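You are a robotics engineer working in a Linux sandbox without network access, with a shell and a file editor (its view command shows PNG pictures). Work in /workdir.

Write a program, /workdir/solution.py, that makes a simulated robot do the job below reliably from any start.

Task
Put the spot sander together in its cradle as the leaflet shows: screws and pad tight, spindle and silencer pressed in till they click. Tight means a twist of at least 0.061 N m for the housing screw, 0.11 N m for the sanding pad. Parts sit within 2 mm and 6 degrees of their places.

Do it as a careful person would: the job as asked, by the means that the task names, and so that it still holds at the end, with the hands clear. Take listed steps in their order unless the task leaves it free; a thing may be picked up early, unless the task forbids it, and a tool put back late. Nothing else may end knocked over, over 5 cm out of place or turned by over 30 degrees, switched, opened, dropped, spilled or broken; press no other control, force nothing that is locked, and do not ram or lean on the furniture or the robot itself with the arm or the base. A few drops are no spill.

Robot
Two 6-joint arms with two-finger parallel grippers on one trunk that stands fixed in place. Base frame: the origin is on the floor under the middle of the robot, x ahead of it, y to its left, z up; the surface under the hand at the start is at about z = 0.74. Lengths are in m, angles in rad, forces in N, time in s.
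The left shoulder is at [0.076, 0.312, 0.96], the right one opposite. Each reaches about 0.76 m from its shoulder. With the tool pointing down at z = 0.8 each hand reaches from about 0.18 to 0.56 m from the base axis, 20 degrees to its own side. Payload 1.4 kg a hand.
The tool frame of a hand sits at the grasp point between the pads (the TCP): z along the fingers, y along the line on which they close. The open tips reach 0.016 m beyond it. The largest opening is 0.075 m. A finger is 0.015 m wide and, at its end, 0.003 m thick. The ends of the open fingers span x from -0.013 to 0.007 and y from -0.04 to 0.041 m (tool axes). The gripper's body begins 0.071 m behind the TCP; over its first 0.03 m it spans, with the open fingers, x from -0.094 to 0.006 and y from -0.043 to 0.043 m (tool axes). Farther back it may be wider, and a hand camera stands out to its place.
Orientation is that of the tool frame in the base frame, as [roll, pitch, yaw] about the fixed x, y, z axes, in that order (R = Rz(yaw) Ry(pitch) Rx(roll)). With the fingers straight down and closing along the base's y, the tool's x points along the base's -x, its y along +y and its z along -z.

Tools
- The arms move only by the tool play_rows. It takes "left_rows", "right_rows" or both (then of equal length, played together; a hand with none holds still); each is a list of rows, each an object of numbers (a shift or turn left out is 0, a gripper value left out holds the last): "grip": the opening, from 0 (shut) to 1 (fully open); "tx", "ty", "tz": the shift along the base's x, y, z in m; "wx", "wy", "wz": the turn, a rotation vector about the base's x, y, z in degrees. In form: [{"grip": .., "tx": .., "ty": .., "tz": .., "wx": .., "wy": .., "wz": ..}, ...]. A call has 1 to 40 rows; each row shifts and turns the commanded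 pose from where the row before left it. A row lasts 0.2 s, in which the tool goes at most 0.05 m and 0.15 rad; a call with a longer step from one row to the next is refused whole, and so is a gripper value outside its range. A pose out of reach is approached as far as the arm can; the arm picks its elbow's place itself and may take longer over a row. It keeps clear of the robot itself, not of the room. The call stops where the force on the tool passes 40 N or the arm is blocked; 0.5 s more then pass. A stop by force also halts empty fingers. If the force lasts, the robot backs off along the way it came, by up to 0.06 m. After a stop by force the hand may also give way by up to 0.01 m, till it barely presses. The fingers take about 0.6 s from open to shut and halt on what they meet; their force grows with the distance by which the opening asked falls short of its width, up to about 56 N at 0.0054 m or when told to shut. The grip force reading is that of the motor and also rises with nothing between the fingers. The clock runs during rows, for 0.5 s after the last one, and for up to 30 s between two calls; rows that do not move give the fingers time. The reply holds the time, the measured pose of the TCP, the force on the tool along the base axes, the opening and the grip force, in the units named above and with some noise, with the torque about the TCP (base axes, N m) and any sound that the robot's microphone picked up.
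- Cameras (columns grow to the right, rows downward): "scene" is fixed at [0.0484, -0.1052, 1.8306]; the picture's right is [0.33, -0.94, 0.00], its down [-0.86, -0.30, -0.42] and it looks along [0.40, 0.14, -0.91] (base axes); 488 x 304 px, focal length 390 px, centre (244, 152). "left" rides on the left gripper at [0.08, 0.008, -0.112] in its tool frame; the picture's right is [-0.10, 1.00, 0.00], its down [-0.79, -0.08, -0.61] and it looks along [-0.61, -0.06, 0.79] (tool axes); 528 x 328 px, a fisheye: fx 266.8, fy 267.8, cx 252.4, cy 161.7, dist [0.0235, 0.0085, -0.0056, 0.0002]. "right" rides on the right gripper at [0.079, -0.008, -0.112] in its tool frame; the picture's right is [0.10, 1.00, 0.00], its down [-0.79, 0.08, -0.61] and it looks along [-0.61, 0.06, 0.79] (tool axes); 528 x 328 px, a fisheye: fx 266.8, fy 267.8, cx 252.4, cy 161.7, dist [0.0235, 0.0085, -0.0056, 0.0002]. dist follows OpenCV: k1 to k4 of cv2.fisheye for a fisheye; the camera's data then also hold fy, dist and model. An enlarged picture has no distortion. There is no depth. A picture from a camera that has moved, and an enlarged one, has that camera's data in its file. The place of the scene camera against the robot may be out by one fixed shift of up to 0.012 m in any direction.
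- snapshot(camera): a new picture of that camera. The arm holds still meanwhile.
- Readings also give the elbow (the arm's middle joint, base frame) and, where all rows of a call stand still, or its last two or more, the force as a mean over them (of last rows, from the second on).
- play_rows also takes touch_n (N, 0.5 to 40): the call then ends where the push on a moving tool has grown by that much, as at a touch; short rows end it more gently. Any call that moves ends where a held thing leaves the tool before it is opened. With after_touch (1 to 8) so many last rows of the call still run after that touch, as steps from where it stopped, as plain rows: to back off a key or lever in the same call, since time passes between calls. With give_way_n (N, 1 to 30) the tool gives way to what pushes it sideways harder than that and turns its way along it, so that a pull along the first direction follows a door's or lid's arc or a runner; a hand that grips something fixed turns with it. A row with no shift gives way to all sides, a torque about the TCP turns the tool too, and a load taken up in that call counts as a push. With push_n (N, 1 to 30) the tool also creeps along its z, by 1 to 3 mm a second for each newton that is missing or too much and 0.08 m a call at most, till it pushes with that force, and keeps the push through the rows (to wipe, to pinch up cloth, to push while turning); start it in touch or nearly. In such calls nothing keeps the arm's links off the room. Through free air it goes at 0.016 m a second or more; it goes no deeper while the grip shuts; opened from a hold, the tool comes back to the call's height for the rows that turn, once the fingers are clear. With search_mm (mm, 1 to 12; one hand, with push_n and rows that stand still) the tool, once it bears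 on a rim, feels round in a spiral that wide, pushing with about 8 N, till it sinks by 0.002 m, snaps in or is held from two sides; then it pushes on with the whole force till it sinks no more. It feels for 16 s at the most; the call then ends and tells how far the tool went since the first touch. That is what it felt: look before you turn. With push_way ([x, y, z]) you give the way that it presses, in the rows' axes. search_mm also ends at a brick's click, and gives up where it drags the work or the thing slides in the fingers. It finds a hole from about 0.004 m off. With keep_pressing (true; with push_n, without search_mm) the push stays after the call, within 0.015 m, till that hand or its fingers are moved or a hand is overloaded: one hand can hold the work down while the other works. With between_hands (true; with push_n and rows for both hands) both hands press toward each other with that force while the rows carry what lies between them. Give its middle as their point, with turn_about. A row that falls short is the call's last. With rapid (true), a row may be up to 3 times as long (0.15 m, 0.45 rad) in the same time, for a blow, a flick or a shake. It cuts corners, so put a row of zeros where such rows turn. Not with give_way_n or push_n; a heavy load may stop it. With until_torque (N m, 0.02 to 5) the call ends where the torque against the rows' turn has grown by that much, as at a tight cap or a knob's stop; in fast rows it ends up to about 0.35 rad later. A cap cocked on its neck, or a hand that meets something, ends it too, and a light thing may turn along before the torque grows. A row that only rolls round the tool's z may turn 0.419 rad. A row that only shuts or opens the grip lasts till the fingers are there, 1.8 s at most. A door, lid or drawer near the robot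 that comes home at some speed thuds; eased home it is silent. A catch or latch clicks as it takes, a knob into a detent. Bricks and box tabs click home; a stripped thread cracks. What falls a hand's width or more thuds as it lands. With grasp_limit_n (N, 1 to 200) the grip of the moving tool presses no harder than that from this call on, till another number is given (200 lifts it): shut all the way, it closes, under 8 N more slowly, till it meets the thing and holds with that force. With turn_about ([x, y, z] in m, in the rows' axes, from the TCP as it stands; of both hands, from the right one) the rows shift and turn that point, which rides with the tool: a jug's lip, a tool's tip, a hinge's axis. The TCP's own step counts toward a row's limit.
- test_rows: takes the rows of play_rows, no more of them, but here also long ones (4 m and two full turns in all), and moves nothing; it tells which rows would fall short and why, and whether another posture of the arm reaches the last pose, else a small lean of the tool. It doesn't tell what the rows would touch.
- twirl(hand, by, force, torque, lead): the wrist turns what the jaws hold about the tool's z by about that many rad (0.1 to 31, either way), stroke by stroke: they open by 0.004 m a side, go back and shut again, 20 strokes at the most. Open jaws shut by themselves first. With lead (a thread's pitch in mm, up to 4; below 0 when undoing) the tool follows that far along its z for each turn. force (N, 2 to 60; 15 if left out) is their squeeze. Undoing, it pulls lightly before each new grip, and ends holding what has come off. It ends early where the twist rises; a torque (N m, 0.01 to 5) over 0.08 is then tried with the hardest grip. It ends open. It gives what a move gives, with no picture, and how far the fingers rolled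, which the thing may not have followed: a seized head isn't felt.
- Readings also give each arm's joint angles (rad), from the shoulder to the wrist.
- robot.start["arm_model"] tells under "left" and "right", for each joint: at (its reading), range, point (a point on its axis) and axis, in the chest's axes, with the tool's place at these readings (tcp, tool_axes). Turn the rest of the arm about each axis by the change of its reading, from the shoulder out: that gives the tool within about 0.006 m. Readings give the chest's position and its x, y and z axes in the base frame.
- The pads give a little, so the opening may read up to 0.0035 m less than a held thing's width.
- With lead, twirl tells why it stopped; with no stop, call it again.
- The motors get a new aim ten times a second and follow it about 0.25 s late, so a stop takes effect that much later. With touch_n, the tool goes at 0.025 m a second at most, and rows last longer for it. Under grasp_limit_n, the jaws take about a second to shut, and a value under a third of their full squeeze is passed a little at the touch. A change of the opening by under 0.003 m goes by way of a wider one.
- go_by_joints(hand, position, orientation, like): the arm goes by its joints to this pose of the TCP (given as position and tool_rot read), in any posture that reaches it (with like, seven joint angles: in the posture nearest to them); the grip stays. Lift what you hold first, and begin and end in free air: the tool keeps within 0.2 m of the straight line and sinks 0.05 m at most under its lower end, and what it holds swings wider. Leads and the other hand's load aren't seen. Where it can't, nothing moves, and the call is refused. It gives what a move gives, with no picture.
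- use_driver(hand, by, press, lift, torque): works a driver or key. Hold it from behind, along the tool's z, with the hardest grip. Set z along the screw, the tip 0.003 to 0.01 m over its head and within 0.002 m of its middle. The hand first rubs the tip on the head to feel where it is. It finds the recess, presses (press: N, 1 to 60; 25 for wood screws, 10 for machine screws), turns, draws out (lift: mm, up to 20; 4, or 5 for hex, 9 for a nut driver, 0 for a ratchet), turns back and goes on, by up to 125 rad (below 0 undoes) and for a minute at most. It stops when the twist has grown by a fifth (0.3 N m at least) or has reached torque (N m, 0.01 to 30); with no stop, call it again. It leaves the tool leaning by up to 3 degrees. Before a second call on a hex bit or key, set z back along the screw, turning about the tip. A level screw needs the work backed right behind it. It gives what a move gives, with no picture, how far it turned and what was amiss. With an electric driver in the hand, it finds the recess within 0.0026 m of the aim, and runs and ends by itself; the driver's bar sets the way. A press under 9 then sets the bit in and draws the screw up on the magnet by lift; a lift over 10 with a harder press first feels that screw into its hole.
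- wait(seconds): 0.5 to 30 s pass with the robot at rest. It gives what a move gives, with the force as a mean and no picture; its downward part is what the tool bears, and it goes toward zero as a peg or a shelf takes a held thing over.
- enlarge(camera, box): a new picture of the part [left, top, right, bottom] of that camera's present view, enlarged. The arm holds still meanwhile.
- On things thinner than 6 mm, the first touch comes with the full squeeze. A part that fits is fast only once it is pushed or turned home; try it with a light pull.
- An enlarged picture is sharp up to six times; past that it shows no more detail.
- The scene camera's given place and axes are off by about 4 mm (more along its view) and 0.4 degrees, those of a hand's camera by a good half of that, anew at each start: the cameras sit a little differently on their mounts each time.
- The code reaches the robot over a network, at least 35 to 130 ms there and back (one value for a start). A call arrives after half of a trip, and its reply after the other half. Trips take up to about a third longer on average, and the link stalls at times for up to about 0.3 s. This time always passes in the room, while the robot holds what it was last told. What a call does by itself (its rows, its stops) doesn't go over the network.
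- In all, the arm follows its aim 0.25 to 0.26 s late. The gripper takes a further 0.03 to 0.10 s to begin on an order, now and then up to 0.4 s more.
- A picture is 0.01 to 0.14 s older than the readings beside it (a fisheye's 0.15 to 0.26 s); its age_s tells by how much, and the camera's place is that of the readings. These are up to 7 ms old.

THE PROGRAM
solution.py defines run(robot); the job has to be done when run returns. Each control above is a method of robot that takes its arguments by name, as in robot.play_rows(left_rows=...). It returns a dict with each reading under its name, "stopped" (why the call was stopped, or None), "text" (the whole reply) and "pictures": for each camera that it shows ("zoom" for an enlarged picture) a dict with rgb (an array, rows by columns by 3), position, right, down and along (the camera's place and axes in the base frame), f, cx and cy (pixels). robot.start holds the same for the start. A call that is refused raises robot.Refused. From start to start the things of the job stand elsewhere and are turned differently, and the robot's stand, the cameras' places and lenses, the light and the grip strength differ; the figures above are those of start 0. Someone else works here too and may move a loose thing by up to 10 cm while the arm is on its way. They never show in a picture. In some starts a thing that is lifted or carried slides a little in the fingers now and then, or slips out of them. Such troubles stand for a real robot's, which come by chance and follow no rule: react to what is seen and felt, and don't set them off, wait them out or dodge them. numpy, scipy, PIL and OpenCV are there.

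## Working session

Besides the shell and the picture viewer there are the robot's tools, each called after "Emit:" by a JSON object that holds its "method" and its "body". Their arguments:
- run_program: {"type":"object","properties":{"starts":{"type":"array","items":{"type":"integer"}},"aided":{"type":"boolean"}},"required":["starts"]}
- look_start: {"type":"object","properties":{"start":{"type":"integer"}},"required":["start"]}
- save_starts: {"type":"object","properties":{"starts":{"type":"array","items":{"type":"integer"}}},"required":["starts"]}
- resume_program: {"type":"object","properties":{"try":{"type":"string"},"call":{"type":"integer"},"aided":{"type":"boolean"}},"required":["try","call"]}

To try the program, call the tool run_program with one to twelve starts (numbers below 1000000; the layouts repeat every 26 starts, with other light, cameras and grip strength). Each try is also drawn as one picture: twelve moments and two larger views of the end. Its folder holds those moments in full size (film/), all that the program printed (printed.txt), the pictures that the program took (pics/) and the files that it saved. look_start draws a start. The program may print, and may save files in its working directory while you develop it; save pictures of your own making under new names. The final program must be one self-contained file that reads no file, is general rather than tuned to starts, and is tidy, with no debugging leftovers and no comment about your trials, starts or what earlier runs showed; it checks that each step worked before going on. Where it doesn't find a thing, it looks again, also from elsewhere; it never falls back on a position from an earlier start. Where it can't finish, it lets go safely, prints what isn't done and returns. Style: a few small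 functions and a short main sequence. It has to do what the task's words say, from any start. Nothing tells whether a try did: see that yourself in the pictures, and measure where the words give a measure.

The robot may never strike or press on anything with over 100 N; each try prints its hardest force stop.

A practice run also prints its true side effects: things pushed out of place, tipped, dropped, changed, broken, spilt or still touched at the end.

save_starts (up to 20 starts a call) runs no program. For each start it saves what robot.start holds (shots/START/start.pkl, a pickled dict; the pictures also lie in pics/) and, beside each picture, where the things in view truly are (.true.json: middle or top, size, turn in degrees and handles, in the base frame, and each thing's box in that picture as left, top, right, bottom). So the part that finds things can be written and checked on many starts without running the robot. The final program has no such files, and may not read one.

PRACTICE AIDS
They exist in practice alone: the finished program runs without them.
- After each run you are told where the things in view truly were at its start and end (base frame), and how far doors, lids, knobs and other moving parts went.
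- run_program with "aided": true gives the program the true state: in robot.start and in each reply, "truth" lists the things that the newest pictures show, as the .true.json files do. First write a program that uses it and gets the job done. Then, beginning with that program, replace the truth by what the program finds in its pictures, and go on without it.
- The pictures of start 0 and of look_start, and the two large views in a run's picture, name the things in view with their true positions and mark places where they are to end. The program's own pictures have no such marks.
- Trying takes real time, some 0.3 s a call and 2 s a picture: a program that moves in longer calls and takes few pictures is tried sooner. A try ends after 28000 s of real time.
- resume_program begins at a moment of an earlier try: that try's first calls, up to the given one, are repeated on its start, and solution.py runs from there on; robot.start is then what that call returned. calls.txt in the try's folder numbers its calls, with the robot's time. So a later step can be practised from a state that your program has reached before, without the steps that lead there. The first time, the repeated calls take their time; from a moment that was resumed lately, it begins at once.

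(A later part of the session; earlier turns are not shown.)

```bash
cd /workdir && cat src/g_* src/k_* tools/dev.py
```

```text
# ---------------------------------------------------------------- the bench with its parts, and both arms

def at(x, y, z, degrees=0):
    return flat(x * MM, y * MM, z * MM, degrees * DEG)


def level(T, z=0.0):
    return flat(*T[:2, 3], z, yaw_of(T))


def resting(T, rest):
    """A measured pose, put at the height and the tilt of that rest."""
    return flat(*T[:2, 3], rest[2, 3], yaw_of(T @ inv(rest))) @ pose(R=rest[:3, :3])


def at_rest(thing, T):
    """A measured pose, put into the rest on the table that it is near to; None if the thing lies askew."""
    for rest in thing.rests:
        if abs(carry(T, thing.shape.middle) - carry(rest, thing.shape.middle))[2] < 7 * MM and T[:3, 2] @ resting(T, rest)[:3, 2] > 0.99:
            return resting(T, rest)


AHEAD = np.array([0.5, 0.0, TABLE])
SCREW_THREAD, PAD_THREAD = Thread(5.1 * MM, 6.5, 28, 56, 0.12), Thread(3.5 * MM, 3.15, 8, 12, 0.2)
SLOTS = [at(*polar(12.4, a), 2, a) for a in range(0, 360, 72)]


class Bench:
    """The things and both arms. Until the cradle is found, the bench frame stands straight ahead of the robot."""

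    def __init__(self, robot):
        self.robot = robot
        self.arms = [Arm(robot, hand, -AHEAD) for hand in ('left', 'right')]
        self.busy = self.arms[0]
        self.cradle = cradle = Thing('cradle', CRADLE, place=np.eye(4))
        self.trunk = Thing('trunk', TRUNK, place=flat(*-AHEAD[:2]))
        self.racks = vanes, screws, pads = Thing('vane rack', VANE_RACK), Thing('screw rack', SCREW_RACK), Thing('pad rack', PAD_RACK)
        self.leaflet = Thing('leaflet', LEAFLET)
        self.fixtures = [cradle, self.trunk, *self.racks, Thing('key', HEX_KEY, rack=Rack(pads, np.eye(4))), self.leaflet]
        self.head = head = Part('head', HEAD, 360, 0, None, seat(cradle, np.eye(4), 0), (0.5, 0.7))
        self.bronze = Part('bronze plate', BRONZE_PLATE, 360, 2, hold(56, 2.2), seat(head, at(0, 0, 38), 34))
        self.rotor = Part('rotor', ROTOR, 72, 1, hold(32, 12), seat(self.bronze, at(0, 0, 6, -90), 2), (0.6, 4))
        self.cylinder = Part('cylinder', CYLINDER, 360, 2.4, hold(56, 10), seat(head, at(0, 0, 46), 26))
        self.vanes = [Part('vane', VANE, 180, 0, hold(2.9, 11.5, 20), seat(self.rotor, slot, 20, 11), (1, 2),
                           Rack(vanes, at(0, y, 7)), headings=(0, np.pi)) for slot, y in zip(SLOTS, VANE_PLACES)]
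        self.grey = Part('grey plate', GREY_PLATE, 360, 1, hold(56, 2.2), seat(head, at(0, 0, 66), 6))
        self.bearings = [Part('first bearing', BEARING, 0, 0.3, hold(28, 4.4), seat(head, at(0, 0, 35), 3, 1)),
                         Part('second bearing', BEARING, 0, 0.3, hold(28, 4.4), seat(self.grey, at(0, 0, 3), 5, 2.5))]
        self.housing = Part('housing', HOUSING, 360, 2.3, hold(36, 46, 50), seat(head, at(0, 0, 38), 36), (0.4, 1))
        self.screws = [Part('screw', SCREW, 0, 0.1, hold(8, 48.5), seat(self.housing, at(*hole, -6.2), 50, 16, thread=SCREW_THREAD),
                            rack=Rack(screws, at(0, y, 9))) for hole, y in zip(SCREW_HOLES, SCREW_PLACES)]
        self.spindle = Part('spindle', SPINDLE, 0, 2, hold(40, 67, 50), seat(self.housing, at(0, 0, -3.9), 59.5, 2, clicks=True),
                            rests=[lying(76.2, 38, 14)], leans=np.arange(-102, 103, 6) * DEG, inset=5 * MM)
        self.silencer = Part('silencer', SILENCER, 0, 0.3, hold(13.9, 18), seat(head, at(*SILENCER_HOLE, 28.7), 8, 1.5, clicks=True),
                             rack=Rack(screws, at(0, -2, 36)))
        self.pad = Part('pad', PAD, 0, 0.4, hold(62, 17), seat(self.spindle, at(0, 0, 68), 8, 3.7, thread=PAD_THREAD),
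                        rack=Rack(pads, at(0, 45, 36)))
        self.parts = [head, self.bearings[0], self.bronze, self.rotor, self.cylinder, *self.vanes, self.grey, self.bearings[1],
                      self.housing, *self.screws, self.spindle, self.silencer, self.pad]
        head.sits = head.seat.pose

    def centre_on(self, p):
        """Moves the bench frame to that point of the table."""
        self.trunk.place = shifted(self.trunk.place, -p)
        for arm in self.arms:
            arm.model.base[:] -= p

    def free_slots(self, *taken):
        taken = [vane.seat.pose for vane in self.vanes if vane.sits is not None or vane in taken]
        return [slot for slot in SLOTS if all(np.linalg.norm(gap(slot, T)[:3]) > 5 * MM for T in taken)]

    def standing_in(self, rack):
        return [rack] + [part for part in self.parts if part.rack and part.rack.thing is rack]

    def other(self, arm):
        return self.arms[arm is self.arms[0]]

    def obstacles(self, *left_out):
        left_out += tuple(arm.held for arm in self.arms)
        return [(t.shape, t.T) for t in self.fixtures + self.parts if t.T is not None and t not in left_out]

    def sander(self):
        """The cradle and what is fitted in it so far."""
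        return [self.cradle] + [p for p in self.parts if p.sits is not None]

    def travel(self, arm, goal, width=None):
        self.busy, arm.lead, balls = arm, arm.LEAD, hand_balls(max(arm.width, width or 0))
        if arm.held:
            own = arm.held.balls()
            balls = np.vstack([balls, np.c_[carry(arm.in_hand, own[:, :3]), own[:, 3]]])
        up, down = route(arm, goal, balls, self.obstacles() + self.other(arm).limbs())
        if arm.go(*up, *up[-1:], *down[:1], *down, width=width):
            raise Trouble(f'the {arm.hand} arm was stopped on its way')
        off = gap(arm.T, goal)
        if arm.unsure or np.linalg.norm(off[:3]) > 0.014 or np.linalg.norm(off[3:]) > 3 * DEG:
            log('   resync', fmt(off))
            arm.find_aim()
            arm.go(goal)
        if np.linalg.norm(gap(arm.T, goal)[:3]) > 0.03:
            raise Trouble(f'the {arm.hand} arm does not get there')

    def park(self, arm):
        side = 1 if arm.hand == 'left' else -1
        T = tool(np.array([0.29, 0.35 * side, 0.94]) + arm.model.base, 0.2 * side, 10 * DEG)
        if np.linalg.norm(gap(arm.T, T)[:3]) > 0.03:
            self.travel(arm, T)

    def look(self, arm, p, radius, *subjects):
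        """A view in which all but the subjects block the sight."""
        view = arm.look(p, radius)
        things = self.obstacles(*subjects) + self.other(arm).body()
        things += [(a.held.shape, a.T @ a.in_hand) for a in self.arms if a.held and a.held not in subjects]
        view.blockers += [(shape, T, 1.5 * MM) for shape, T in things]
        return view

    def viewpoint(self, arm, p, distance, offset=0.0, lean=10 * DEG):
        """The tool pose nearest to that lean from which the camera has p in sight, clear of the fingers."""
        for lean in np.arange(lean, 60 * DEG, 4 * DEG):
            T = tool((0, 0, 0), arm.bearing(p) + offset, lean)
            T = shifted(T, p - carry(T @ arm.lens, [0, -distance * np.sin(12 * DEG), distance * np.cos(12 * DEG)]))
            while clearance(T[None], hand_balls(WIDEST), self.obstacles())[0] < 0.015 or T[2, 3] < 0.04:
                T = shifted(T, 0.01 * UP)
            if arm.slack(T) > 0.16:
                break
        return T

    def sight_on(self, arm, things, p, radius, reach, cov=np.zeros((6, 6))):
        """Corrects the arm by a look at things that stand together, the first of them at a place known to cov.
        Returns the view, placed where they show it to be."""
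        base = things[0]
        for wider in (1, 1.5):
            view = self.look(arm, np.array(p), radius * wider, *things)
            group, fits = [(t.shape, inv(base.T) @ t.T) for t in things], []
            for farther in (1, 2.5):
                fits.append(search(view, group, base.T, doubt(10, min(150 * reach * farther, 4)), reach * farther, enough=0.65))
                if fits[-1].match > 0.62:
                    break
            found = max(fits, key=lambda found: found.match)
            if found.match > 0.42:
                seen_from = inv(found.T) @ view.T
                base.place = arm.learn(view, found, base.T, cov)
                arm.pin(view, base.T @ seen_from)
                return view
        raise Trouble(f'the {base.name} is out of sight')

    def sight(self, arm, p=(0, -0.005, 0.04), radius=0.075, reach=0.008):
        return self.sight_on(arm, self.sander(), p, radius, reach)

    def refit(self, view, part, among, cov, reach=0):
        """Measures in such a view how one of those things stands, with all that sits on it."""
        others, own = view.blockers, [t for t in among if t is part or t.sits is not None and t.seat.mate is part]
        group = [(t.shape, inv(part.T) @ t.T) for t in own]
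        view.blockers = [b for b in others if b[0] is not part.shape] + [(t.shape, t.T, 0.3 * MM) for t in among if t not in own]
        found = search(view, group, part.T, cov, reach, enough=0.6) if reach else fit([view], group, part.T, cov, (6, 4, 3, 2))
        view.blockers = others
        return found

    def locate(self, arm, part, reach):
        """Measures where a part stands in its rack, or lies within reach of where it was; tells whether it showed."""
        if part.rack:
            return self.locate_in_rack(arm, part, reach)
        middle, tilt = carry(part.T, part.shape.middle), 6 if at_rest(part, part.T) is None else 3
        view = self.look(arm, middle, part.shape.radius + reach + 0.004, part)
        fits = []
        for turn in (0, 8, -8, 16, -16) if part.T[2, 2] < 0.9 else (0,):
            fits.append(search(view, part.group, turned(part.T, middle, turn * DEG), doubt(10, (tilt, tilt, 10)), reach, part.period, 0.7))
            if fits[-1].match > 0.6:
                break
        found = max(fits, key=lambda found: found.match)
        if found.match > 0.5:
            rest = at_rest(part, found.T)
            part.place = found.T if rest is None else arm.learn(view, found, rest, doubt((100, 100, 0.2), (0.2, 0.2, 90)))
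        return found.match > 0.5

    def locate_in_rack(self, arm, part, reach):
        rack, top = part.rack.thing, carry(part.T, part.shape.high * UP * 0.7)
        if rack is self.cradle:
            view = self.sight(arm, (top + 0.03 * UP) / 2, 0.07 + part.shape.high[0] / 2)
            found = self.refit(view, part, self.sander() + [part], doubt(2, (3, 3, 5)), 0.005)
        else:
            view = self.sight_on(arm, self.standing_in(rack), top, 0.055, reach, doubt((3, 3, 0.1), (0.1, 0.1, 0.5)))
            found = self.refit(view, part, self.standing_in(rack), doubt((0.6, 0.6, 0.15), 5 if part.shape is VANE else 2), 0.0025)
        log('   in rack', found.match, fmt(gap(part.T, found.T)), fp(rack.T))
        if found.match > 0.4:
            part.rack = Rack(rack, inv(rack.T) @ found.T)
        return found.match > 0.4

    def seat_ease(self, arm, part, tools):
        """How easily the arm takes the part in with the tool at these poses, which are for the part fully home."""
        floor = part.goal[2, 3] + part.seat.stop + part.hold.low + 3 * MM
        rise = part.seat.depth - part.seat.stop + 0.012
        ease = hold_ease(arm, shifted(tools, part.seat.stop * UP), part.hold.width, rise, self.obstacles(part), floor)
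        return ease - np.maximum(np.arccos(np.minimum(-tools[..., 2, 2], 1)) - 20 * DEG, 0)

    def goal_ease(self, arm, part):
        if part in self.vanes:
            return np.max([any_turn(part, self.seat_ease(arm, part, self.rotor.T @ slot @ part.grasps)) for slot in self.free_slots()], 0)
        return any_turn(part, self.seat_ease(arm, part, part.goal @ part.grasps))

    def pick_ease(self, arm, part):
        tools, obstacles = part.T @ part.grasps, self.obstacles(part)
        ease = hold_ease(arm, tools, part.hold.width, 0.03, obstacles)
        able = ease > -np.inf
        cameras = carry(shifted(tools[able], hover(part) * UP), [arm.lens[:3, 3]])[:, 0]
        top = carry(part.T, part.shape.middle) + UP * (part.shape.high[2] - part.shape.middle[2]) * part.T[2, 2]
        ease[able] -= 2 * hidden_from(top, cameras, [(shape, T, 0.4 * part.hold.width * (top[2] < 0.025)) for shape, T in obstacles])
        return ease


def hover(part):
    """How far over its grasp the hand stands to look at a part."""
    return (part.shape.high[2] - part.hold.low + 0.02) if part.T is None or part.T[2, 2] > 0.9 else 0.045


# ---------------------------------------------------------------- the job

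TRIES = 8


def get_ready(bench):
    """Learns where the hands truly are, and finds everything."""
    find_cradle(bench)
    find_leaflet(bench)
    for arm in bench.arms:
        bench.park(arm)
        arm.find_fingers()
    for arm in bench.arms:
        calibrate(bench, arm, [(0, 15, 0.33)], 0.13, 0.06)
    survey(bench, bench.racks + tuple(part for part in bench.parts if part.hold and not part.rack))
    for arm in bench.arms:
        calibrate(bench, arm, [(-35, 20, 0.22), (35, 20, 0.22)], 0.09, 0.02)
    choose_twin(bench, *bench.bearings)


def calibrate(bench, arm, views, radius, reach):
    bench.park(bench.other(arm))
    for offset, lean, distance in views:
        bench.travel(arm, bench.viewpoint(arm, 0.03 * UP, distance, offset * DEG, lean * DEG))
        bench.sight(arm, radius=radius, reach=reach)


def look_from(bench, part, T):
    """Brings the nearer hand to where it sees a part that stands at T; returns that arm."""
    p = carry(T, part.shape.middle)
    arm = max(bench.arms, key=lambda arm: -abs(arm.bearing(p)))
    bench.park(bench.other(arm))
    bench.travel(arm, bench.viewpoint(arm, p, 0.2), WIDEST)
    return arm


def recover(bench, part):
    """After a mishap: takes the hands clear, lays a loose part down for a new hold, or finds out where the part has got to."""
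    arm = bench.busy
    near = arm.T[:3, 3] * [1, 1, 0]
    if not arm.held:
        arm.grip(min(part.hold.width + OPENING, WIDEST))
    arm.rise(0.025 + (part.seat.depth if arm.held else hover(part)), 0.008)
    if arm.held:
        return None if part.home else set_down(bench, arm)
    if part.sits is not None or np.hypot(*near[:2] - part.goal[:2, 3]) < 0.06:
        if check_seat(bench, look_from(bench, part, part.goal), part):
            return
    if part.home:
        part.rack = part.home
        if bench.locate(look_from(bench, part, part.T), part, 0.015):
            return
    part.rack = None
    survey(bench, [part], near)


def persist(bench, part, step):
    """Does a step on a part until the step tells that it has worked."""
    trouble = None
    for _ in range(TRIES):
        try:
            if trouble:
                recover(bench, part)
            trouble = None
            if step():
                return
        except Trouble as found:
            trouble = found
            log('TROUBLE', trouble)
    raise trouble or Trouble(f'the {part.name} does not sit in its seat')


def mount(bench, part):
    def step():
        if part.sits is None:
            put_in(bench, next((arm for arm in bench.arms if arm.held), None) or fetch(bench, part))
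        return part.sits is not None
    persist(bench, part, step)


def tighten(bench, part):
    def step():
        mount(bench, part)
        screw_down(bench, part)
        return True
    persist(bench, part, step)


def clear_hands(bench):
    for arm in bench.arms:
        with suppress(Trouble):
            if arm.held:
                arm.rise(arm.held.seat.depth + 0.02)
                set_down(bench, arm)
        with suppress(Trouble):
            arm.rise(0.03)
            bench.park(arm)


def steps_of(bench):
    """The leaflet's steps, each with its name."""
    steps = [('finding the parts', partial(get_ready, bench))]
    steps += [(f'fitting the {part.name}', partial(mount, bench, part)) for part in bench.parts[1:-3]]
    steps += [('tightening a screw', partial(tighten, bench, screw)) for screw in bench.screws]
    steps += [(f'fitting the {part.name}', partial(mount, bench, part)) for part in bench.parts[-3:]]
    return steps + [('tightening the pad', partial(tighten, bench, bench.pad))]


def run(robot):
    bench = Bench(robot)
    steps = steps_of(bench)
    try:
        while steps:
            steps[0][1]()
            steps.pop(0)
    except Trouble as trouble:
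        print(f'Stopped, as {trouble}. Not done:', '; '.join(name for name, _ in steps))
    clear_hands(bench)


# ---- development only
import pickle,time,os,base64,zlib,traceback
np.set_printoptions(precision=2,suppress=True,linewidth=200)
DATA=[];I4=np.eye(4);VERBOSE=False
LOG=open('log.txt','w');T0=time.time()
class Rec:
    n=0;truth={};last=None;t=0
    def __init__(s,r): s.r=r;s.start=r.start;s.Refused=r.Refused;s.see(r.start)
    def see(s,r):
        if r.get('truth'): Rec.truth=r['truth']
        Rec.t=r.get('time_s',Rec.t)
    def __getattr__(s,k):
        f=getattr(s.r,k)
        def g(**kw):
            if time.time()-T0>LIMIT: raise TimeoutError('watchdog')
            r=f(**kw);Rec.n+=1;s.see(r);Rec.last=r
            t=r.get('text','')
            odd=[l for l in t.split('\n') if l and not l.startswith(('stops so far','time_s','left_','right_','left joints allow','right joints allow','chest','truth','{','['))]
            if k not in('enlarge','snapshot') and odd: log('  !',' | '.join(odd)[:420])
            return r
        return g
def log(*a): LOG.write(f'{Rec.n} '+' '.join(str(round(float(x),2)) if isinstance(x,(float,np.floating)) else str(x) for x in a)+'\n');LOG.flush()
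def fmt(d): return '['+' '.join('%.1f'%x for x in np.r_[d[:3]/MM,d[3:]/DEG])+']'
def fp(T): return fmt(gap(I4,T))
def draw(view,items,name):
    im=view.rgb.copy()
    for group,T in items:
        s=view.edges(group,T)
        if len(s)<1: continue
        uv,n,sg=view.project(s,T);o,c=view.nearest_edges(uv,n,sg,2)
        for p,oo in zip(uv,o): cv2.circle(im,(int(p[0]*16),int(p[1]*16)),12,(0,255,0) if abs(oo)<1 else (255,0,255),-1,cv2.LINE_AA,4)
    cv2.putText(im,f'{Rec.n} {name}',(3,14),0,.5,(255,255,0),1)
    cv2.imwrite(f'o{Rec.n:04d}_{name}.jpg',im[...,::-1],[1,88])
_search=search
def search(view,group,T,*a,**k):
    f=_search(view,group,T,*a,**k)
    if getattr(view,'quiet',0): return f
    name=next((n for n,v in globals().items() if v is group[0][0]),'fingers')
    draw(view,[(group,f.T)],name)
    if f.match<.6 or VERBOSE: log('   see',name,f.match,f.count,fmt(gap(T,f.T)))
    return f
def origin(robot):
    if not robot.start.get('truth'): return None
    o=max((x['centre'] for x in robot.start['truth'] if x['name']=='housing screw'),key=lambda c:c[1])
    return np.array([o[0]+.025,o[1]+.2,.74])
def truths(b,*names):
    if getattr(b,'C',None) is None: return
    for x in Rec.truth:
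        p=(np.array(x['centre'])-b.C)*1e3
        if np.hypot(*p[:2])<80 and any(n.split()[-1] in x['name'] for n in names): log('   TRUE',x['name'],p.round(),x['yaw'],x['tilt'])
TRUE_NAMES={'bronze plate':'bronze end plate','rotor':'slotted rotor','cylinder':'motor cylinder','grey plate':'grey end plate','housing':'motor housing','first bearing':'ball bearing','second bearing':'ball bearing','spindle':'sander spindle'}
def errors(b,tr):
    o=[]
    for p in b.parts:
        if p.name in TRUE_NAMES and p.T is not None:
            c=carry(p.T,p.shape.middle);xs=[x for x in tr if x['name']==TRUE_NAMES[p.name]]
            if not xs: o.append(f'{p.name[:5]} notruth');continue
            x=min(xs,key=lambda x:np.linalg.norm((x['centre']-b.C-c)[:2]));d=(x['centre']-b.C-c)*1e3
            a=wrap((x['yaw']+(0 if p is b.rotor else 90))*DEG-yaw_of(p.T),p.period)/DEG if p.period else wrap((x['yaw']-90)*DEG-np.arctan2(p.T[1,2],p.T[0,2]))/DEG if p is b.spindle else 0
            o.append(f'{p.name[:5]} {d[0]:.0f},{d[1]:.0f},{a:.0f}')
    for r,t in zip(b.racks,((60,240),(-25,-300),(80,-290))):
        if r.T is not None: d=t-r.T[:2,3]*1e3;o.append(f'{r.name[:4]}R {d[0]:.0f},{d[1]:.0f},{yaw_of(r.T)/DEG:.0f}')
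    log('ERRORS',' | '.join(o))
def save(b,name,k):
    th=b.fixtures+b.parts;ix=lambda t:next(i for i,x in enumerate(th) if x is t);rk=lambda r:r and (ix(r.thing),r.pose)
    st=dict(C=b.C,n=Rec.n,k=k,busy=b.arms.index(b.busy),arms=[{**{k:v for k,v in a.__dict__.items() if k not in('robot','model','held')},'model':a.model.__dict__,'held':ix(a.held) if a.held else None} for a in b.arms],things=[dict(place=p.place,sits=p.sits,pose=p.seat.pose if p in b.parts else None,rack=rk(p.rack)) for p in th])
    pickle.dump(st,open(f's_{Rec.n:04d}_{k:02d}_{name}.pkl','wb'));log('== saved',k,name,'real',round(time.time()-T0),'sim',Rec.t)
def restore(robot):
    st=pickle.loads(zlib.decompress(base64.b64decode(STATE)));init=Arm.__init__
    def bare(s,robot,hand,base): s.robot=robot;s.hand=hand;s.model=Calibration(hand,base)
    Arm.__init__=bare;b=Bench(robot);Arm.__init__=init;b.C=st['C'];Rec.n=st['n'];th=b.fixtures+b.parts;b.busy=b.arms[st['busy']]
    for a,d in zip(b.arms,st['arms']):
        a.model.__dict__.update(d.pop('model'));a.__dict__.update(d)
        if a.held is not None: a.held=th[a.held]
    for p,d in zip(th,st['things']):
        p.place,p.sits,p.rack=d['place'],d['sits'],d['rack'] and Rack(th[d['rack'][0]],d['rack'][1])
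        if d['pose'] is not None: p.seat=p.seat._replace(pose=d['pose'])
    return b,st['k']+1
STATE=None;LAST=99;LIMIT=4500
def before(b,k): pass
def skip(st,k): return False
GO_ON=True
def trace(): return ' | '.join(l.strip() for l in traceback.format_exc().split('\n') if l.startswith('  File') or l[:1].strip())[-420:]
def job(robot):
    if STATE: b,first=restore(robot)
    else: b,first=Bench(robot),0;b.C=origin(robot)
    steps=steps_of(b)
    for k in range(first,min(len(steps),LAST+1)):
        if skip(start_no(robot),k): continue
        try:
            log('=====',k,steps[k][0]);before(b,k);steps[k][1]()
            if k==0 and b.C is not None: errors(b,robot.start['truth'])
            if k: truths(b,steps[k][0])
            save(b,steps[k][0].split()[-1],k)
        except TimeoutError: raise
        except Exception as t:
            log('FAILED',k,t,'' if isinstance(t,Trouble) else trace());print('failed:',k,t)
            if k<5 or k in (10,12,19,21) or not GO_ON: break
            clear_hands(b)
    clear_hands(b)
_from_above=from_above
def from_above(*a,**k):
    v=_from_above(*a,**k);cv2.imwrite(f'top{Rec.n:04d}.png',v.rgb[...,::-1]);DATA.append(('top',Rec.n,v.T.copy(),v.f,v.centre,a[1]));v.quiet=True
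    return v
def lean_of(T): return np.arcsin(-T[2,0])/DEG
def head_of(T): return np.arctan2(-T[0,1],T[1,1])/DEG
def start_no(robot): return int(os.getcwd().split('start')[-1].split('_')[0])
def guarded(f):
    def run(robot):
        robot=Rec(robot)
        try: f(robot)
        except Exception: log(trace())
        log('END real',round(time.time()-T0),'cpu',round(time.process_time()),'sim',Rec.t);pickle.dump(DATA,open('data.pkl','wb'))
    return run
_correct=Calibration.correct
def correct(s,q,camera,seen,known,cov):
    DATA.append(('learn',s.hand,Rec.n,q.copy(),s.lash.copy(),camera.copy(),seen.T,seen.cov,seen.match,known.copy(),cov,s.x.copy()))
    return _correct(s,q,camera,seen,known,cov)
Calibration.correct=correct
run=guarded(job)
```

```bash
cd /workdir && cat src/h_* src/i_*
```

```text
# ---------------------------------------------------------------- picking up and setting down

def best_grasp(bench, part, onward=True):
    """The arm and the grasp that suit where the part is, and onward also where it goes."""
    eases = [bench.pick_ease(arm, part) for arm in bench.arms]
    if onward:
        eases = [both(ease, bench.goal_ease(arm, part)) if ease.max() > -np.inf else ease for arm, ease in zip(bench.arms, eases)]
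    k, i, j = np.unravel_index(np.argmax(eases), np.shape(eases))
    return bench.arms[k], part.grasps[i, j], np.max(eases)


def far_grasp(bench, part):
    """The arm and a grasp on the near side of a part that lies just beyond the usual reach."""
    place, p = part.place, part.place[:3, 3]
    inward = unit(min(((SHOULDER[arm.hand] + arm.model.base - p) * [1, 1, 0] for arm in bench.arms), key=np.linalg.norm))
    part.place = shifted(place, 0.014 * inward)
    arm, grasp, ease = best_grasp(bench, part, onward=False)
    part.place = place
    return arm, inv(place) @ shifted(place @ grasp, 0.006 * inward), ease


def pick(bench, arm, part, grasp):
    """Takes a part; returns False, and leaves it, if a close look shows it so far off that the grasp needs a new thought."""
    bench.park(bench.other(arm))
    bench.travel(arm, shifted(part.T @ grasp, hover(part) * UP), min(part.hold.width + OPENING + 0.003, WIDEST))
    planned = part.T
    if not bench.locate(arm, part, 0.018):
        raise Trouble(f'the {part.name} is not where it was')
    off = gap(planned @ grasp, part.T @ grasp)
    log('   located', fmt(off))
    if np.linalg.norm(off[:3]) > 0.008 or np.linalg.norm(off[3:]) > 7 * DEG:
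        return False
    close_on(bench, arm, part, grasp)
    rise, rack = 0.02, part.rack
    if rack:
        rise += 0.015 + (part.goal[2, 3] + part.seat.depth if rack.thing is bench.cradle else rack.thing.shape.high[2]) - part.T[2, 3]
    arm.held, arm.in_hand, part.rack = part, squared(part, inv(arm.T) @ part.T), None
    log('   width', arm.width * 1e3, 'in hand err', fmt(gap(inv(grasp), arm.in_hand)[:3]))
    arm.rise(max(rise, 0.02))
    see_held(bench, arm, play=0.3 if rack else 1.5)
    return True


def close_on(bench, arm, part, grasp):
    """Comes down and grips a part. In a rack, which shows just where the fingers are, it does so until they are right."""
    for high in (hover(part) - 0.014, 0, 0):
        if not arm.settle(part.T @ grasp, max(high, 0.01)):
            raise Trouble(f'the hand does not get to the {part.name}')
        arm.grip(0, grasp_limit_n=part.hold.force)
        gripped = abs(arm.width - part.hold.width + 1.5 * MM) < 2.5 * MM and arm.width > part.hold.width / 2
        if part.rack:
            bench.locate(arm, part, 0.006)
        if gripped and (not part.rack or np.linalg.norm(gap(part.T @ grasp, arm.T)[:3]) < 2.8 * MM):
            return
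        if not part.rack:
            break
        log('   regrip', arm.width * 1e3, fmt(gap(part.T @ grasp, arm.T)))
        arm.grip(min(part.hold.width + OPENING, WIDEST))
    raise Trouble(f'the fingers missed the {part.name}')


def squared(part, in_hand):
    """A part's pose in the tool frame once the pads have centred it and set it square."""
    R = rot(np.cross(in_hand[:3, 2], unit(in_hand[:3, 2] * [1, 0, 1]))) @ in_hand[:3, :3]
    if part.shape is VANE or not part.period:
        side = np.sign(R[1, 1]) if part.period else -1 if R[0, 2] > 0 else 1
        R = np.array([np.cross([0, side, 0], R[:, 2]), [0, side, 0], R[:, 2]]).T
    grip = part.hold.low * UP
    return pose(carry(in_hand, grip) * [1, 0, 1] - R @ grip, R)


def see_held(bench, arm, view=None, play=0.3):
    """Measures how the part sits in the fingers. It may have slid down, or turned between the pads."""
    part, T = arm.held, arm.T @ arm.in_hand
    view = view or bench.look(arm, carry(T, part.shape.middle), part.shape.radius + 0.008, part)
    if len(view.edges(part.group, T)) < 15:
        return
    closing, axis = arm.T[:3, 1], T[:3, 2]
    to_foot = np.eye(6)
    to_foot[:3, 3:] = np.cross(axis * part.hold.low, np.eye(3)).T
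    fits, thin = [], part.shape in (SCREW, VANE)
    for play, slide, swing, reach in ((play / 2, 0.2, 1.5, 0.004), (0.6, 2, 6, 0.01)) if thin else ((play, 1.5, 1.5, 0.004), (2, 4, 6, 0.012)):
        cov = doubt((play, play, slide), 0.4)
        cov[3:, 3:] += (swing * DEG) ** 2 * (np.outer(closing, closing) + np.outer(axis, axis) * (part.shape is not VANE))
        fits.append(search(view, part.group, T, to_foot @ cov @ to_foot.T, reach, enough=0.6))
        if fits[-1].match > 0.55:
            break
    found = fits[-1] if fits[-1].match > fits[0].match + 0.08 else fits[0]
    if play > 1 or VERBOSE: log('   held', [round(float(f.match), 2) for f in fits], fmt(gap(arm.in_hand, inv(arm.T) @ found.T)))
    if found.match < 0.35:
        raise Trouble(f'the {part.name} does not show in the fingers')
    arm.in_hand = inv(arm.T) @ found.T


def let_go(bench, arm):
    """Opens the fingers a little and draws them up, clear of the part."""
    part = arm.held
    arm.held = None
    arm.go(arm.T)
    arm.grip(min(part.hold.width + 0.006, WIDEST))
    arm.rise(hover(part) + 0.01, 0.01)


def better_place(bench, arm):
    """A free place on the table for the held part, from where a hand can take it on to its seat."""
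    part, obstacles = arm.held, bench.obstacles()
    own = shifted(part.rests[0], -carry(part.rests[0], part.shape.middle) * [1, 1, 0])
    spots = np.array([flat(x, y) for x in np.arange(-0.19, 0.13, 0.02) for y in np.arange(-0.4, 0.41, 0.02)])
    ring = np.array([(*polar(part.shape.radius * k, a), 0.01, 0) for a in range(0, 360, 30) for k in (0.5, 1)])
    room = clearance(spots, ring, obstacles, 0.035)
    chosen = []
    for k in np.argsort(-room + 0.02 * np.abs(spots[:, 1, 3])):
        if room[k] > 0.012 and all(np.linalg.norm(spots[k, :2, 3] - T[:2, 3]) > 0.045 for T in chosen):
            chosen.append(spots[k])
    places = np.array([T @ flat(yaw=a * DEG) @ own for T in chosen[:24] for a in range(0, 360, 12)])
    ease = hold_ease(arm, places @ inv(arm.in_hand), part.hold.width, 0.03, obstacles)
    places, ease = places[ease > -np.inf], ease[ease > -np.inf]
    if not len(places):
        raise Trouble(f'there is no room for the {part.name}')
    onward = np.full(len(places), -9.0)
    for other in bench.arms:
        goal = bench.goal_ease(other, part)
        if goal.max() > -np.inf:
            able = goal > goal.max() - 0.8
            onward = np.maximum(onward, both(reach_ease(other, places[:, None] @ part.grasps[able], 0.03), goal[able]).max(1))
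    best = []
    for k in np.argsort(-both(ease, onward))[:30:3]:
        part.place = places[k]
        best.append((both(ease[k], max(best_grasp(bench, part)[2], -9)), k))
        if best[-1][0] > 0.6:
            break
    log('   better place', best, fp(places[max(best)[1]]))
    return places[max(best)[1]]


def set_down(bench, arm):
    part, place = arm.held, better_place(bench, arm)
    T = place @ inv(arm.in_hand)
    bench.travel(arm, shifted(T, 0.02 * UP))
    arm.go(shifted(T, -0.005 * UP), step=0.004)
    part.place = shifted(place, (arm.T[:3, 3] - T[:3, 3]) * [1, 1, 0])
    let_go(bench, arm)


def choose_twin(bench, first, second):
    """Of two loose parts that are alike, lets the first be the one that is easier to take to its seat."""
    ease = best_grasp(bench, first)[2]
    first.place, second.place = second.place, first.place
    if best_grasp(bench, first)[2] < ease:
        first.place, second.place = second.place, first.place


def fetch(bench, part):
    """Takes a part with a hold that suits its seat, if need be by way of another place; returns the arm."""
    relays = 0
    for _ in range(8):
        arm, grasp, ease = best_grasp(bench, part)
        direct = ease > -np.inf
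        if direct and not relays and not part.home:
            at_seat = any_turn(part, bench.seat_ease(arm, part, part.goal @ part.grasps))[(part.grasps == grasp).all((2, 3))].max()
            direct = at_seat > max(bench.goal_ease(other, part).max() for other in bench.arms) - 0.45
        log('#####', part.name, arm.hand, 'ease', ease, 'direct', direct, 'lean', lean_of(grasp))
        if not direct:
            arm, grasp, ease = best_grasp(bench, part, onward=False)
        if ease == -np.inf and not part.rack:
            arm, grasp, ease = far_grasp(bench, part)
        if ease == -np.inf:
            break
        if pick(bench, arm, part, grasp):
            if direct:
                return arm
            set_down(bench, arm)
            relays += 1
    raise Trouble(f'no hand can take the {part.name} to its seat')


# ---------------------------------------------------------------- putting a part in

def choose_seat(bench, arm, poses):
    """Of the poses on its mate that are as good as each other, gives the held part the one that suits the hold."""
    part = arm.held
    ease = bench.seat_ease(arm, part, part.seat.mate.T @ poses @ inv(arm.in_hand))
    part.seat = part.seat._replace(pose=poses[ease.argmax()])
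    log('   seat ease', ease.max(), 'heading', head_of(over_seat(arm, 0)), 'lean', lean_of(over_seat(arm, 0)))


def see_mate(bench, view, part):
    mate = part.seat.mate
    found = bench.refit(view, mate, bench.sander(), mate.play)
    if found.match > 0.4:
        mate.sits = level(inv(mate.seat.mate.T) @ found.T, mate.sits[2, 3])


def see_both(bench, arm):
    """Looks at the held part and at its mate in one picture; returns the nudge that would take the part home."""
    part, T = arm.held, arm.T @ arm.in_hand
    low, high = np.array([*part.goal[:2, 3] * 0.7, max(part.goal[2, 3] - 0.03, 0.02)]), carry(T, part.shape.high * UP)
    view = bench.sight(arm, (low + high) / 2, max(0.058, np.linalg.norm(high - low) / 2 + part.shape.high[0]))
    see_mate(bench, view, part)
    view.blockers = [b for b in view.blockers if b[0] is not part.shape] + [(t.shape, t.T, 0.3 * MM) for t in bench.sander()]
    if part.shape is not VANE or (arm.T @ arm.in_hand)[2, 3] > part.goal[2, 3] + part.seat.depth + MM:
        see_held(bench, arm, view)
    return gap(arm.T @ arm.in_hand, part.goal)


def outward(arm):
    """The level directions away from the shoulder and across."""
    a = arm.model.true_joints(arm.q)[0]
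    return np.array([[np.cos(a), np.sin(a), 0], [-np.sin(a), np.cos(a), 0]])


def over_seat(arm, height, aside=(0, 0)):
    """The tool's pose with the held part that high over its goal, and that far outward and across."""
    return shifted(arm.held.goal, height * UP + aside @ outward(arm)) @ inv(arm.in_hand)


def align(bench, arm, aside, fine):
    """Brings the held part over its seat, and leaves in the arm's lead what it took to get it there."""
    height = arm.held.seat.depth + 5 * MM
    for k in range(7):
        aims = arm.drop(over_seat(arm, height, aside), fine=fine)
        arm.move(aims, 0.02)
        see_both(bench, arm)
        T = over_seat(arm, height, aside)
        miss = gap(arm.T @ arm.in_hand, T @ arm.in_hand)
        out, across = outward(arm) @ miss[:3]
        log('   miss out %.2f across %.2f z %.1f' % (out / MM, across / MM, miss[2] / MM), miss[3:] / DEG, fine, (arm.lead * 1e3).round())
        coarse, fine = not fine, abs(arm.change_for(T)[0]) < 0.006
        done = fine and abs(across) < 0.35 * MM and abs(out) < 1.2 * MM and abs(miss[2]) < 3.2 * MM and np.abs(miss[3:]).max() < 1.7 * DEG
        aim = aims[-1] + arm.change_for(T, fine) * (0.8 if coarse else 0.6) * ([0, 1, 1, 1, 0, 0] if done else 1)
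        if coarse and fine:
            aim[0] = arm.q[0]
        arm.lead_by(aim - arm.aim_for(T))
        if done:
            break


LANDINGS = np.array([(-1, 0.2), (-2, 0.2), (-1, 0), (0, 0.2), (-2.5, 0.6), (-1.5, -0.3), (-0.5, 0.9), (-1.5, -0.6)]) * MM


def feel_in(bench, arm):
    """Lowers the held part until it has entered its seat, and tells how high over its goal it then is.

    A part pressed on a rim slides most easily outward, so it lands a little inward and is swept across the mouth.
    """
    depth, stop = arm.held.seat.depth, arm.held.seat.stop
    for k, aside in enumerate(LANDINGS):
        align(bench, arm, aside, k > 0)
        arm.go(*[over_seat(arm, depth - down * MM, aside) for down in range(-4, 6)])
        for nudge in range(3):
            miss = see_both(bench, arm)
            (out, across), inside = outward(arm) @ miss[:3], depth + miss[2]
            log('   down', nudge, 'out %.2f across %.2f' % (out / MM, across / MM), 'in by %.1f' % (inside / MM), miss[3:] / DEG)
            if inside > min(1.8 * MM, 0.55 * (depth - stop)) and np.hypot(out, across) < 1.1 * MM + (0.3 if arm.held.shape is SCREW else 0.15) * inside:
                return -miss[2]
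            if nudge == 2 or abs(across) > 1.2 * MM or out < -1.6 * MM:
                break
            if nudge == 0 and (out > 0.3 * MM or inside < -0.3 * MM):
                arm.shove((min(inside, 0) - 2 * MM) * UP + (out + 2.5 * MM) * (out > 0) * outward(arm)[0], 0.001)
            else:
                arm.wiggle(0.03 if inside > MM else 0.02)
        if inside > 2 * MM:
            arm.rise(inside + 0.008, 0.005)
    raise Trouble(f'the {arm.held.name} does not go in')


def slide_home(bench, arm, height):
    """Lowers a part that has entered its seat to where it is let go, or as far as it will go."""
    depth, stop = arm.held.seat.depth, arm.held.seat.stop
    near = 0.7 * MM
    for extra in np.array([3, 3, 6, 6, 9]) * MM:
        if height < stop + near:
            return
        if near > 0.7 * MM:
            arm.wiggle(0.025)
        arm.go(*[over_seat(arm, h) for h in np.arange(height - 0.012, stop, -0.012)], over_seat(arm, stop - extra), step=0.004)
        miss = see_both(bench, arm)
        log('   home', extra / MM, 'out %.2f across %.2f' % tuple(outward(arm) @ miss[:3] / MM), 'height %.1f' % (-miss[2] / MM), miss[3:] / DEG)
        height, near = -miss[2], np.clip((depth - stop) / 3, 1.6 * MM, 3 * MM)


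def click_home(bench, arm):
    """Presses the held part down, ever harder, until it clicks."""
    q = arm.aim_for(over_seat(arm, 0))
    for force in (4, 8, 12, 16, 22):
        if not arm.clicked:
            arm.press(q, force)
    arm.move([q], 0.015)
    log('   clicked', arm.clicked, fmt(gap(arm.T @ arm.in_hand, arm.held.goal)))
    if not arm.clicked:
        raise Trouble(f'the {arm.held.name} does not click')


def check_seat(bench, arm, part):
    """Looks for a part in or on its seat. It then sits there, or stands on the cradle to be taken again; tells whether it showed."""
    seat, rest = part.seat, part.seat.thread.rest if part.seat.thread else 0
    height = part.T[2, 3] - part.goal[2, 3] if part.sits is not None else rest
    part.sits, part.rack = None, Rack(bench.cradle, shifted(part.goal, height * UP))
    view = bench.sight(arm, (carry(part.T, part.shape.high * UP) + 0.03 * UP) / 2, 0.06 + part.shape.high[0] / 2 + 0.1 * part.T[2, 3])
    see_mate(bench, view, part)
    part.rack = Rack(bench.cradle, shifted(part.goal, height * UP))
    play = 0.15 if part.shape is SCREW else 0.5
    found = bench.refit(view, part, bench.sander() + [part], doubt((play, play, 3), (4 * play, 4 * play, 4)), 0.004)
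    for height in np.arange(0, seat.depth + 0.004, 0.006) if found.match < (0.45 if part.shape is VANE else 0.6) else ():
        part.rack = Rack(bench.cradle, shifted(part.goal, height * UP))
        other = bench.refit(view, part, bench.sander() + [part], doubt(3, (5, 5, 8)), 0.008)
        found = other if other.match > found.match + 0.08 and other.count > 0.7 * found.count else found
    off = gap(part.goal, found.T)
    log('   result', found.match, found.count, fmt(off))
    part.rack = Rack(bench.cradle, found.T) if found.match > 0.45 else None
    high, aside, tilt = (3.5, 3.5, 12) if part.shape is VANE else (2.5 if seat.clicks or seat.thread else 1.3, 1.8, 3)
    if part.rack and off[2] < rest + high * MM and np.hypot(*off[:2]) < aside * MM and np.hypot(*off[3:5]) < tilt * DEG:
        part.sits, part.rack = level(inv(seat.mate.T) @ found.T, seat.pose[2, 3] + off[2] * bool(seat.thread)), None
    return found.match > 0.45


def put_in(bench, arm):
    """Takes the held part to its seat, lets it go there and looks how it sits."""
    part = arm.held
    choose_seat(bench, arm, np.array([slot @ flat(yaw=a) for slot in bench.free_slots() for a in (0, np.pi)])
                if part in bench.vanes else part.seats())
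    bench.travel(arm, over_seat(arm, part.seat.depth + 0.018))
    see_both(bench, arm)
    arm.clicked = False
    slide_home(bench, arm, feel_in(bench, arm))
    if part in bench.vanes:
        turn_rotor(bench, arm)
        arm.shove(3.5 * MM * unit((bench.rotor.T[:3, 3] - part.goal[:3, 3]) * [1, 1, 0]), 0.002)
    if part.seat.clicks:
        click_home(bench, arm)
    let_go(bench, arm)
    if not check_seat(bench, arm, part):
        raise Trouble(f'the {part.name} does not show in its seat')


# ---------------------------------------------------------------- turning the rotor, the screws and the pad

def turn_rotor(bench, arm):
    """With a vane half in its slot, turns the rotor so that another slot is within reach, or last to its own place."""
    vane, rotor, slots = arm.held, bench.rotor, bench.free_slots(arm.held)
    axis, off = rotor.T[:3, 3], yaw_of(rotor.T) - yaw_of(rotor.goal)

    def worth(turn):
        poses = [rotor.T @ slot @ flat(yaw=a) for slot in slots for a in (0, np.pi)]
        ease = bench.seat_ease(arm, vane, turned(np.array([vane.goal, *poses]), axis, turn) @ inv(arm.in_hand))
        onward = ease[1:].max() if poses else -9 * abs(wrap(off + turn, rotor.period))
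        return min(ease[0], 0.2) + min(onward, 0.2) - 0.3 * abs(turn)
    target = off + max(-wrap(off, 36 * DEG) + np.array([-36, 0, 36]) * DEG, key=worth)
    for _ in range(4):
        turn = wrap(target - yaw_of(rotor.T) + yaw_of(rotor.goal))
        log('   rotor off', wrap(yaw_of(rotor.T) - yaw_of(rotor.goal)) / DEG, 'turn', turn / DEG, fp(rotor.T))
        if abs(turn) < (5 if slots else 2) * DEG:
            return
        T = over_seat(arm, vane.seat.stop)
        arm.go(*[turned(T, axis, a) for a in np.linspace(0, turn + 5 * DEG * np.sign(turn), 10)], turned(T, axis, turn))
        rotor.sits = rotor.sits @ flat(yaw=turn)
        see_both(bench, arm)


def stroke_for(bench, part):
    """The arm that turns a threaded part farthest at one hold, and the tool's poses, clockwise, in the part's frame."""
    ways, obstacles = [], bench.obstacles(part)
    for arm in bench.arms:
        ease = hold_ease(arm, level(part.goal, part.goal[2, 3]) @ part.grasps, part.hold.width, 0.015, obstacles,
                         part.goal[2, 3] + part.hold.low + 3 * MM)
        for lean, row, grasps in zip(LEANS, ease > STROKE_EASE, part.grasps):
            for first in np.nonzero(row & ~np.roll(row, 1))[0] if abs(lean) < 40 * DEG else ():
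                grasps_on = np.roll(grasps, -first, 0)[:np.argmin(np.roll(row, -first))][::-1]
                ways.append((min(len(grasps_on), 42) - 14 * abs(lean), arm, grasps_on))
    score, arm, grasps = max(ways, key=lambda way: way[0], default=(0, None, ()))
    if len(grasps) < 6:
        raise Trouble(f'no hand can turn the {part.name}')
    return arm, middle_of(grasps, 42)


STROKE_EASE = -0.6


def middle_of(poses, count):
    return poses[max(len(poses) - count, 0) // 2:][:count]


def stroke_poses(part, grasps):
    """The tool's poses in a stroke. They lie so deep that the fingertips round a screw rest on the housing."""
    return level(part.T, part.goal[2, 3] - MM) @ grasps


def height_of(bench, arm, part):
    """Measures how high a threaded part still stands."""
    if not check_seat(bench, arm, part) or part.sits is None:
        raise Trouble(f'the {part.name} does not stand in its thread')
    return part.T[2, 3] - part.goal[2, 3]


def has_grip(arm, part, T):
    return abs(arm.width - part.hold.width + 1.2 * MM) < 2 * MM and np.linalg.norm(gap(arm.T, T)[:2]) < 4.5 * MM


def come_onto(bench, arm, part, grasps, force):
    """Looks at a threaded part from the start of a stroke, comes down and grips it; returns its height."""
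    width = min(part.hold.width + OPENING, WIDEST)
    for _ in range(3):
        if arm.width < width - 3 * MM:
            arm.grip(width)
        bench.park(bench.other(arm))
        bench.travel(arm, shifted(stroke_poses(part, grasps)[0], 0.026 * UP), width)
        height = height_of(bench, arm, part)
        T = stroke_poses(part, grasps)[0]
        arm.settle(shifted(T, 6 * MM * UP), 0.012, 2.2 * MM, 3)
        arm.go(shifted(T, 3 * MM * UP), T)
        arm.grip(0, grasp_limit_n=force)
        log('   onto', force, fmt(gap(T, arm.T)), 'w %.1f' % (arm.width * 1e3), 'height %.1f' % (height * 1e3))
        if has_grip(arm, part, T):
            return height
    raise Trouble(f'the fingers miss the {part.name}')


def turn_so_far(arm, poses):
    return np.argmin([np.linalg.norm(gap(T, arm.T)[3:]) for T in poses]) * HEADINGS[1]


def quick_stroke(arm, part, poses):
    """Turns the gripped part along these poses, goes back over it with open fingers and grips it anew; returns the turn."""
    width = min(part.hold.width + OPENING + 0.004 * (part.shape is PAD), WIDEST)
    forth = [joints(arm.hand, arm.aim), *arm.aims_along(poses)[[*range(4, len(poses) - 1, 4), -1, -1]]]
    back = [arm.aim_for(T) for T in shifted(poses[[*range(len(poses) - 1, 0, -6), 0]], 0.016 * UP)]
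    down = arm.drop(poses[0])[-4:]
    forth, back = arm.rows(forth, 0.1, 0.44), arm.rows([forth[-1], *back, *down], 0.1, 0.44)
    stopped = arm.play([*forth, forth[-1], *back, back[-1]], [0] * len(forth) + [width] * (len(back) + 1) + [0], rapid=True)
    miss = gap(arm.T, poses[0])[:3]
    log('   stroke', (len(poses) - 1) * 4, 'miss', miss @ arm.T[:3, :3] * 1e3, 'z %.1f' % (-miss[2] * 1e3), 'w %.1f' % (arm.width * 1e3), stopped[:60])
    along = unit(np.cross(arm.T[:3, 1], UP))
    arm.lead_by(0.4 * arm.change_for(shifted(arm.T, along * (along @ miss))))
    return turn_so_far(arm, poses) if stopped else (len(poses) - 1) * HEADINGS[1]


def run_down(bench, arm, part, grasps):
    """Turns a threaded part with a light grip until it should be tight; returns its height."""
    thread, ready = part.seat.thread, False
    for _ in range(90):
        if not ready or part.turns_left < 0.1:
            height = come_onto(bench, arm, part, grasps, thread.light)
            part.turns_left = max(part.turns_left, (height - 1.5 * MM) / thread.rest * thread.turns)
            if part.turns_left < 0.1:
                return height
        poses = stroke_poses(part, grasps[:int(part.turns_left * len(HEADINGS)) + 2])
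        part.turns_left -= quick_stroke(arm, part, poses) / (2 * np.pi)
        ready = has_grip(arm, part, poses[0]) and not arm.unsure
    raise Trouble(f'the {part.name} does not run down')


def screw_down(bench, part):
    """Runs a threaded part down and turns it on with a hard grip, until its torque has twice stopped the hand at once,
    or the fingers have slid more than a full turn round the seated part."""
    arm, grasps = stroke_for(bench, part)
    log('##### screw down', part.name, arm.hand, len(grasps) * 4, 'lean', lean_of(grasps[0]))
    thread, stops, slid, height = part.seat.thread, 0, 0, run_down(bench, arm, part, grasps)
    arm.grip(0, grasp_limit_n=thread.hard)
    for _ in range(20):
        poses = stroke_poses(part, grasps[:26])
        stopped = 'torque grew' in arm.move(arm.aims_along(poses)[[*range(1, len(poses)), -1]], until_torque=thread.torque)
        turn = turn_so_far(arm, poses)
        log('   hard', turn / DEG, stopped, 'w %.1f' % (arm.width * 1e3), (arm.T[:3, 3] - poses[int(turn / HEADINGS[1] + .5)][:3, 3]) * 1e3)
        stops, slid = stops + stopped if turn < 30 * DEG else 0, slid + turn * (height < 0.8 * MM)
        if stops == 2 or slid > 9:
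            break
        height = come_onto(bench, arm, part, grasps, thread.hard)
    arm.grip(min(part.hold.width + OPENING, WIDEST))
    arm.rise(0.03)
    if stops < 2 and slid < 9 or height_of(bench, arm, part) > 1.5 * MM:
        raise Trouble(f'the {part.name} does not come tight')
```

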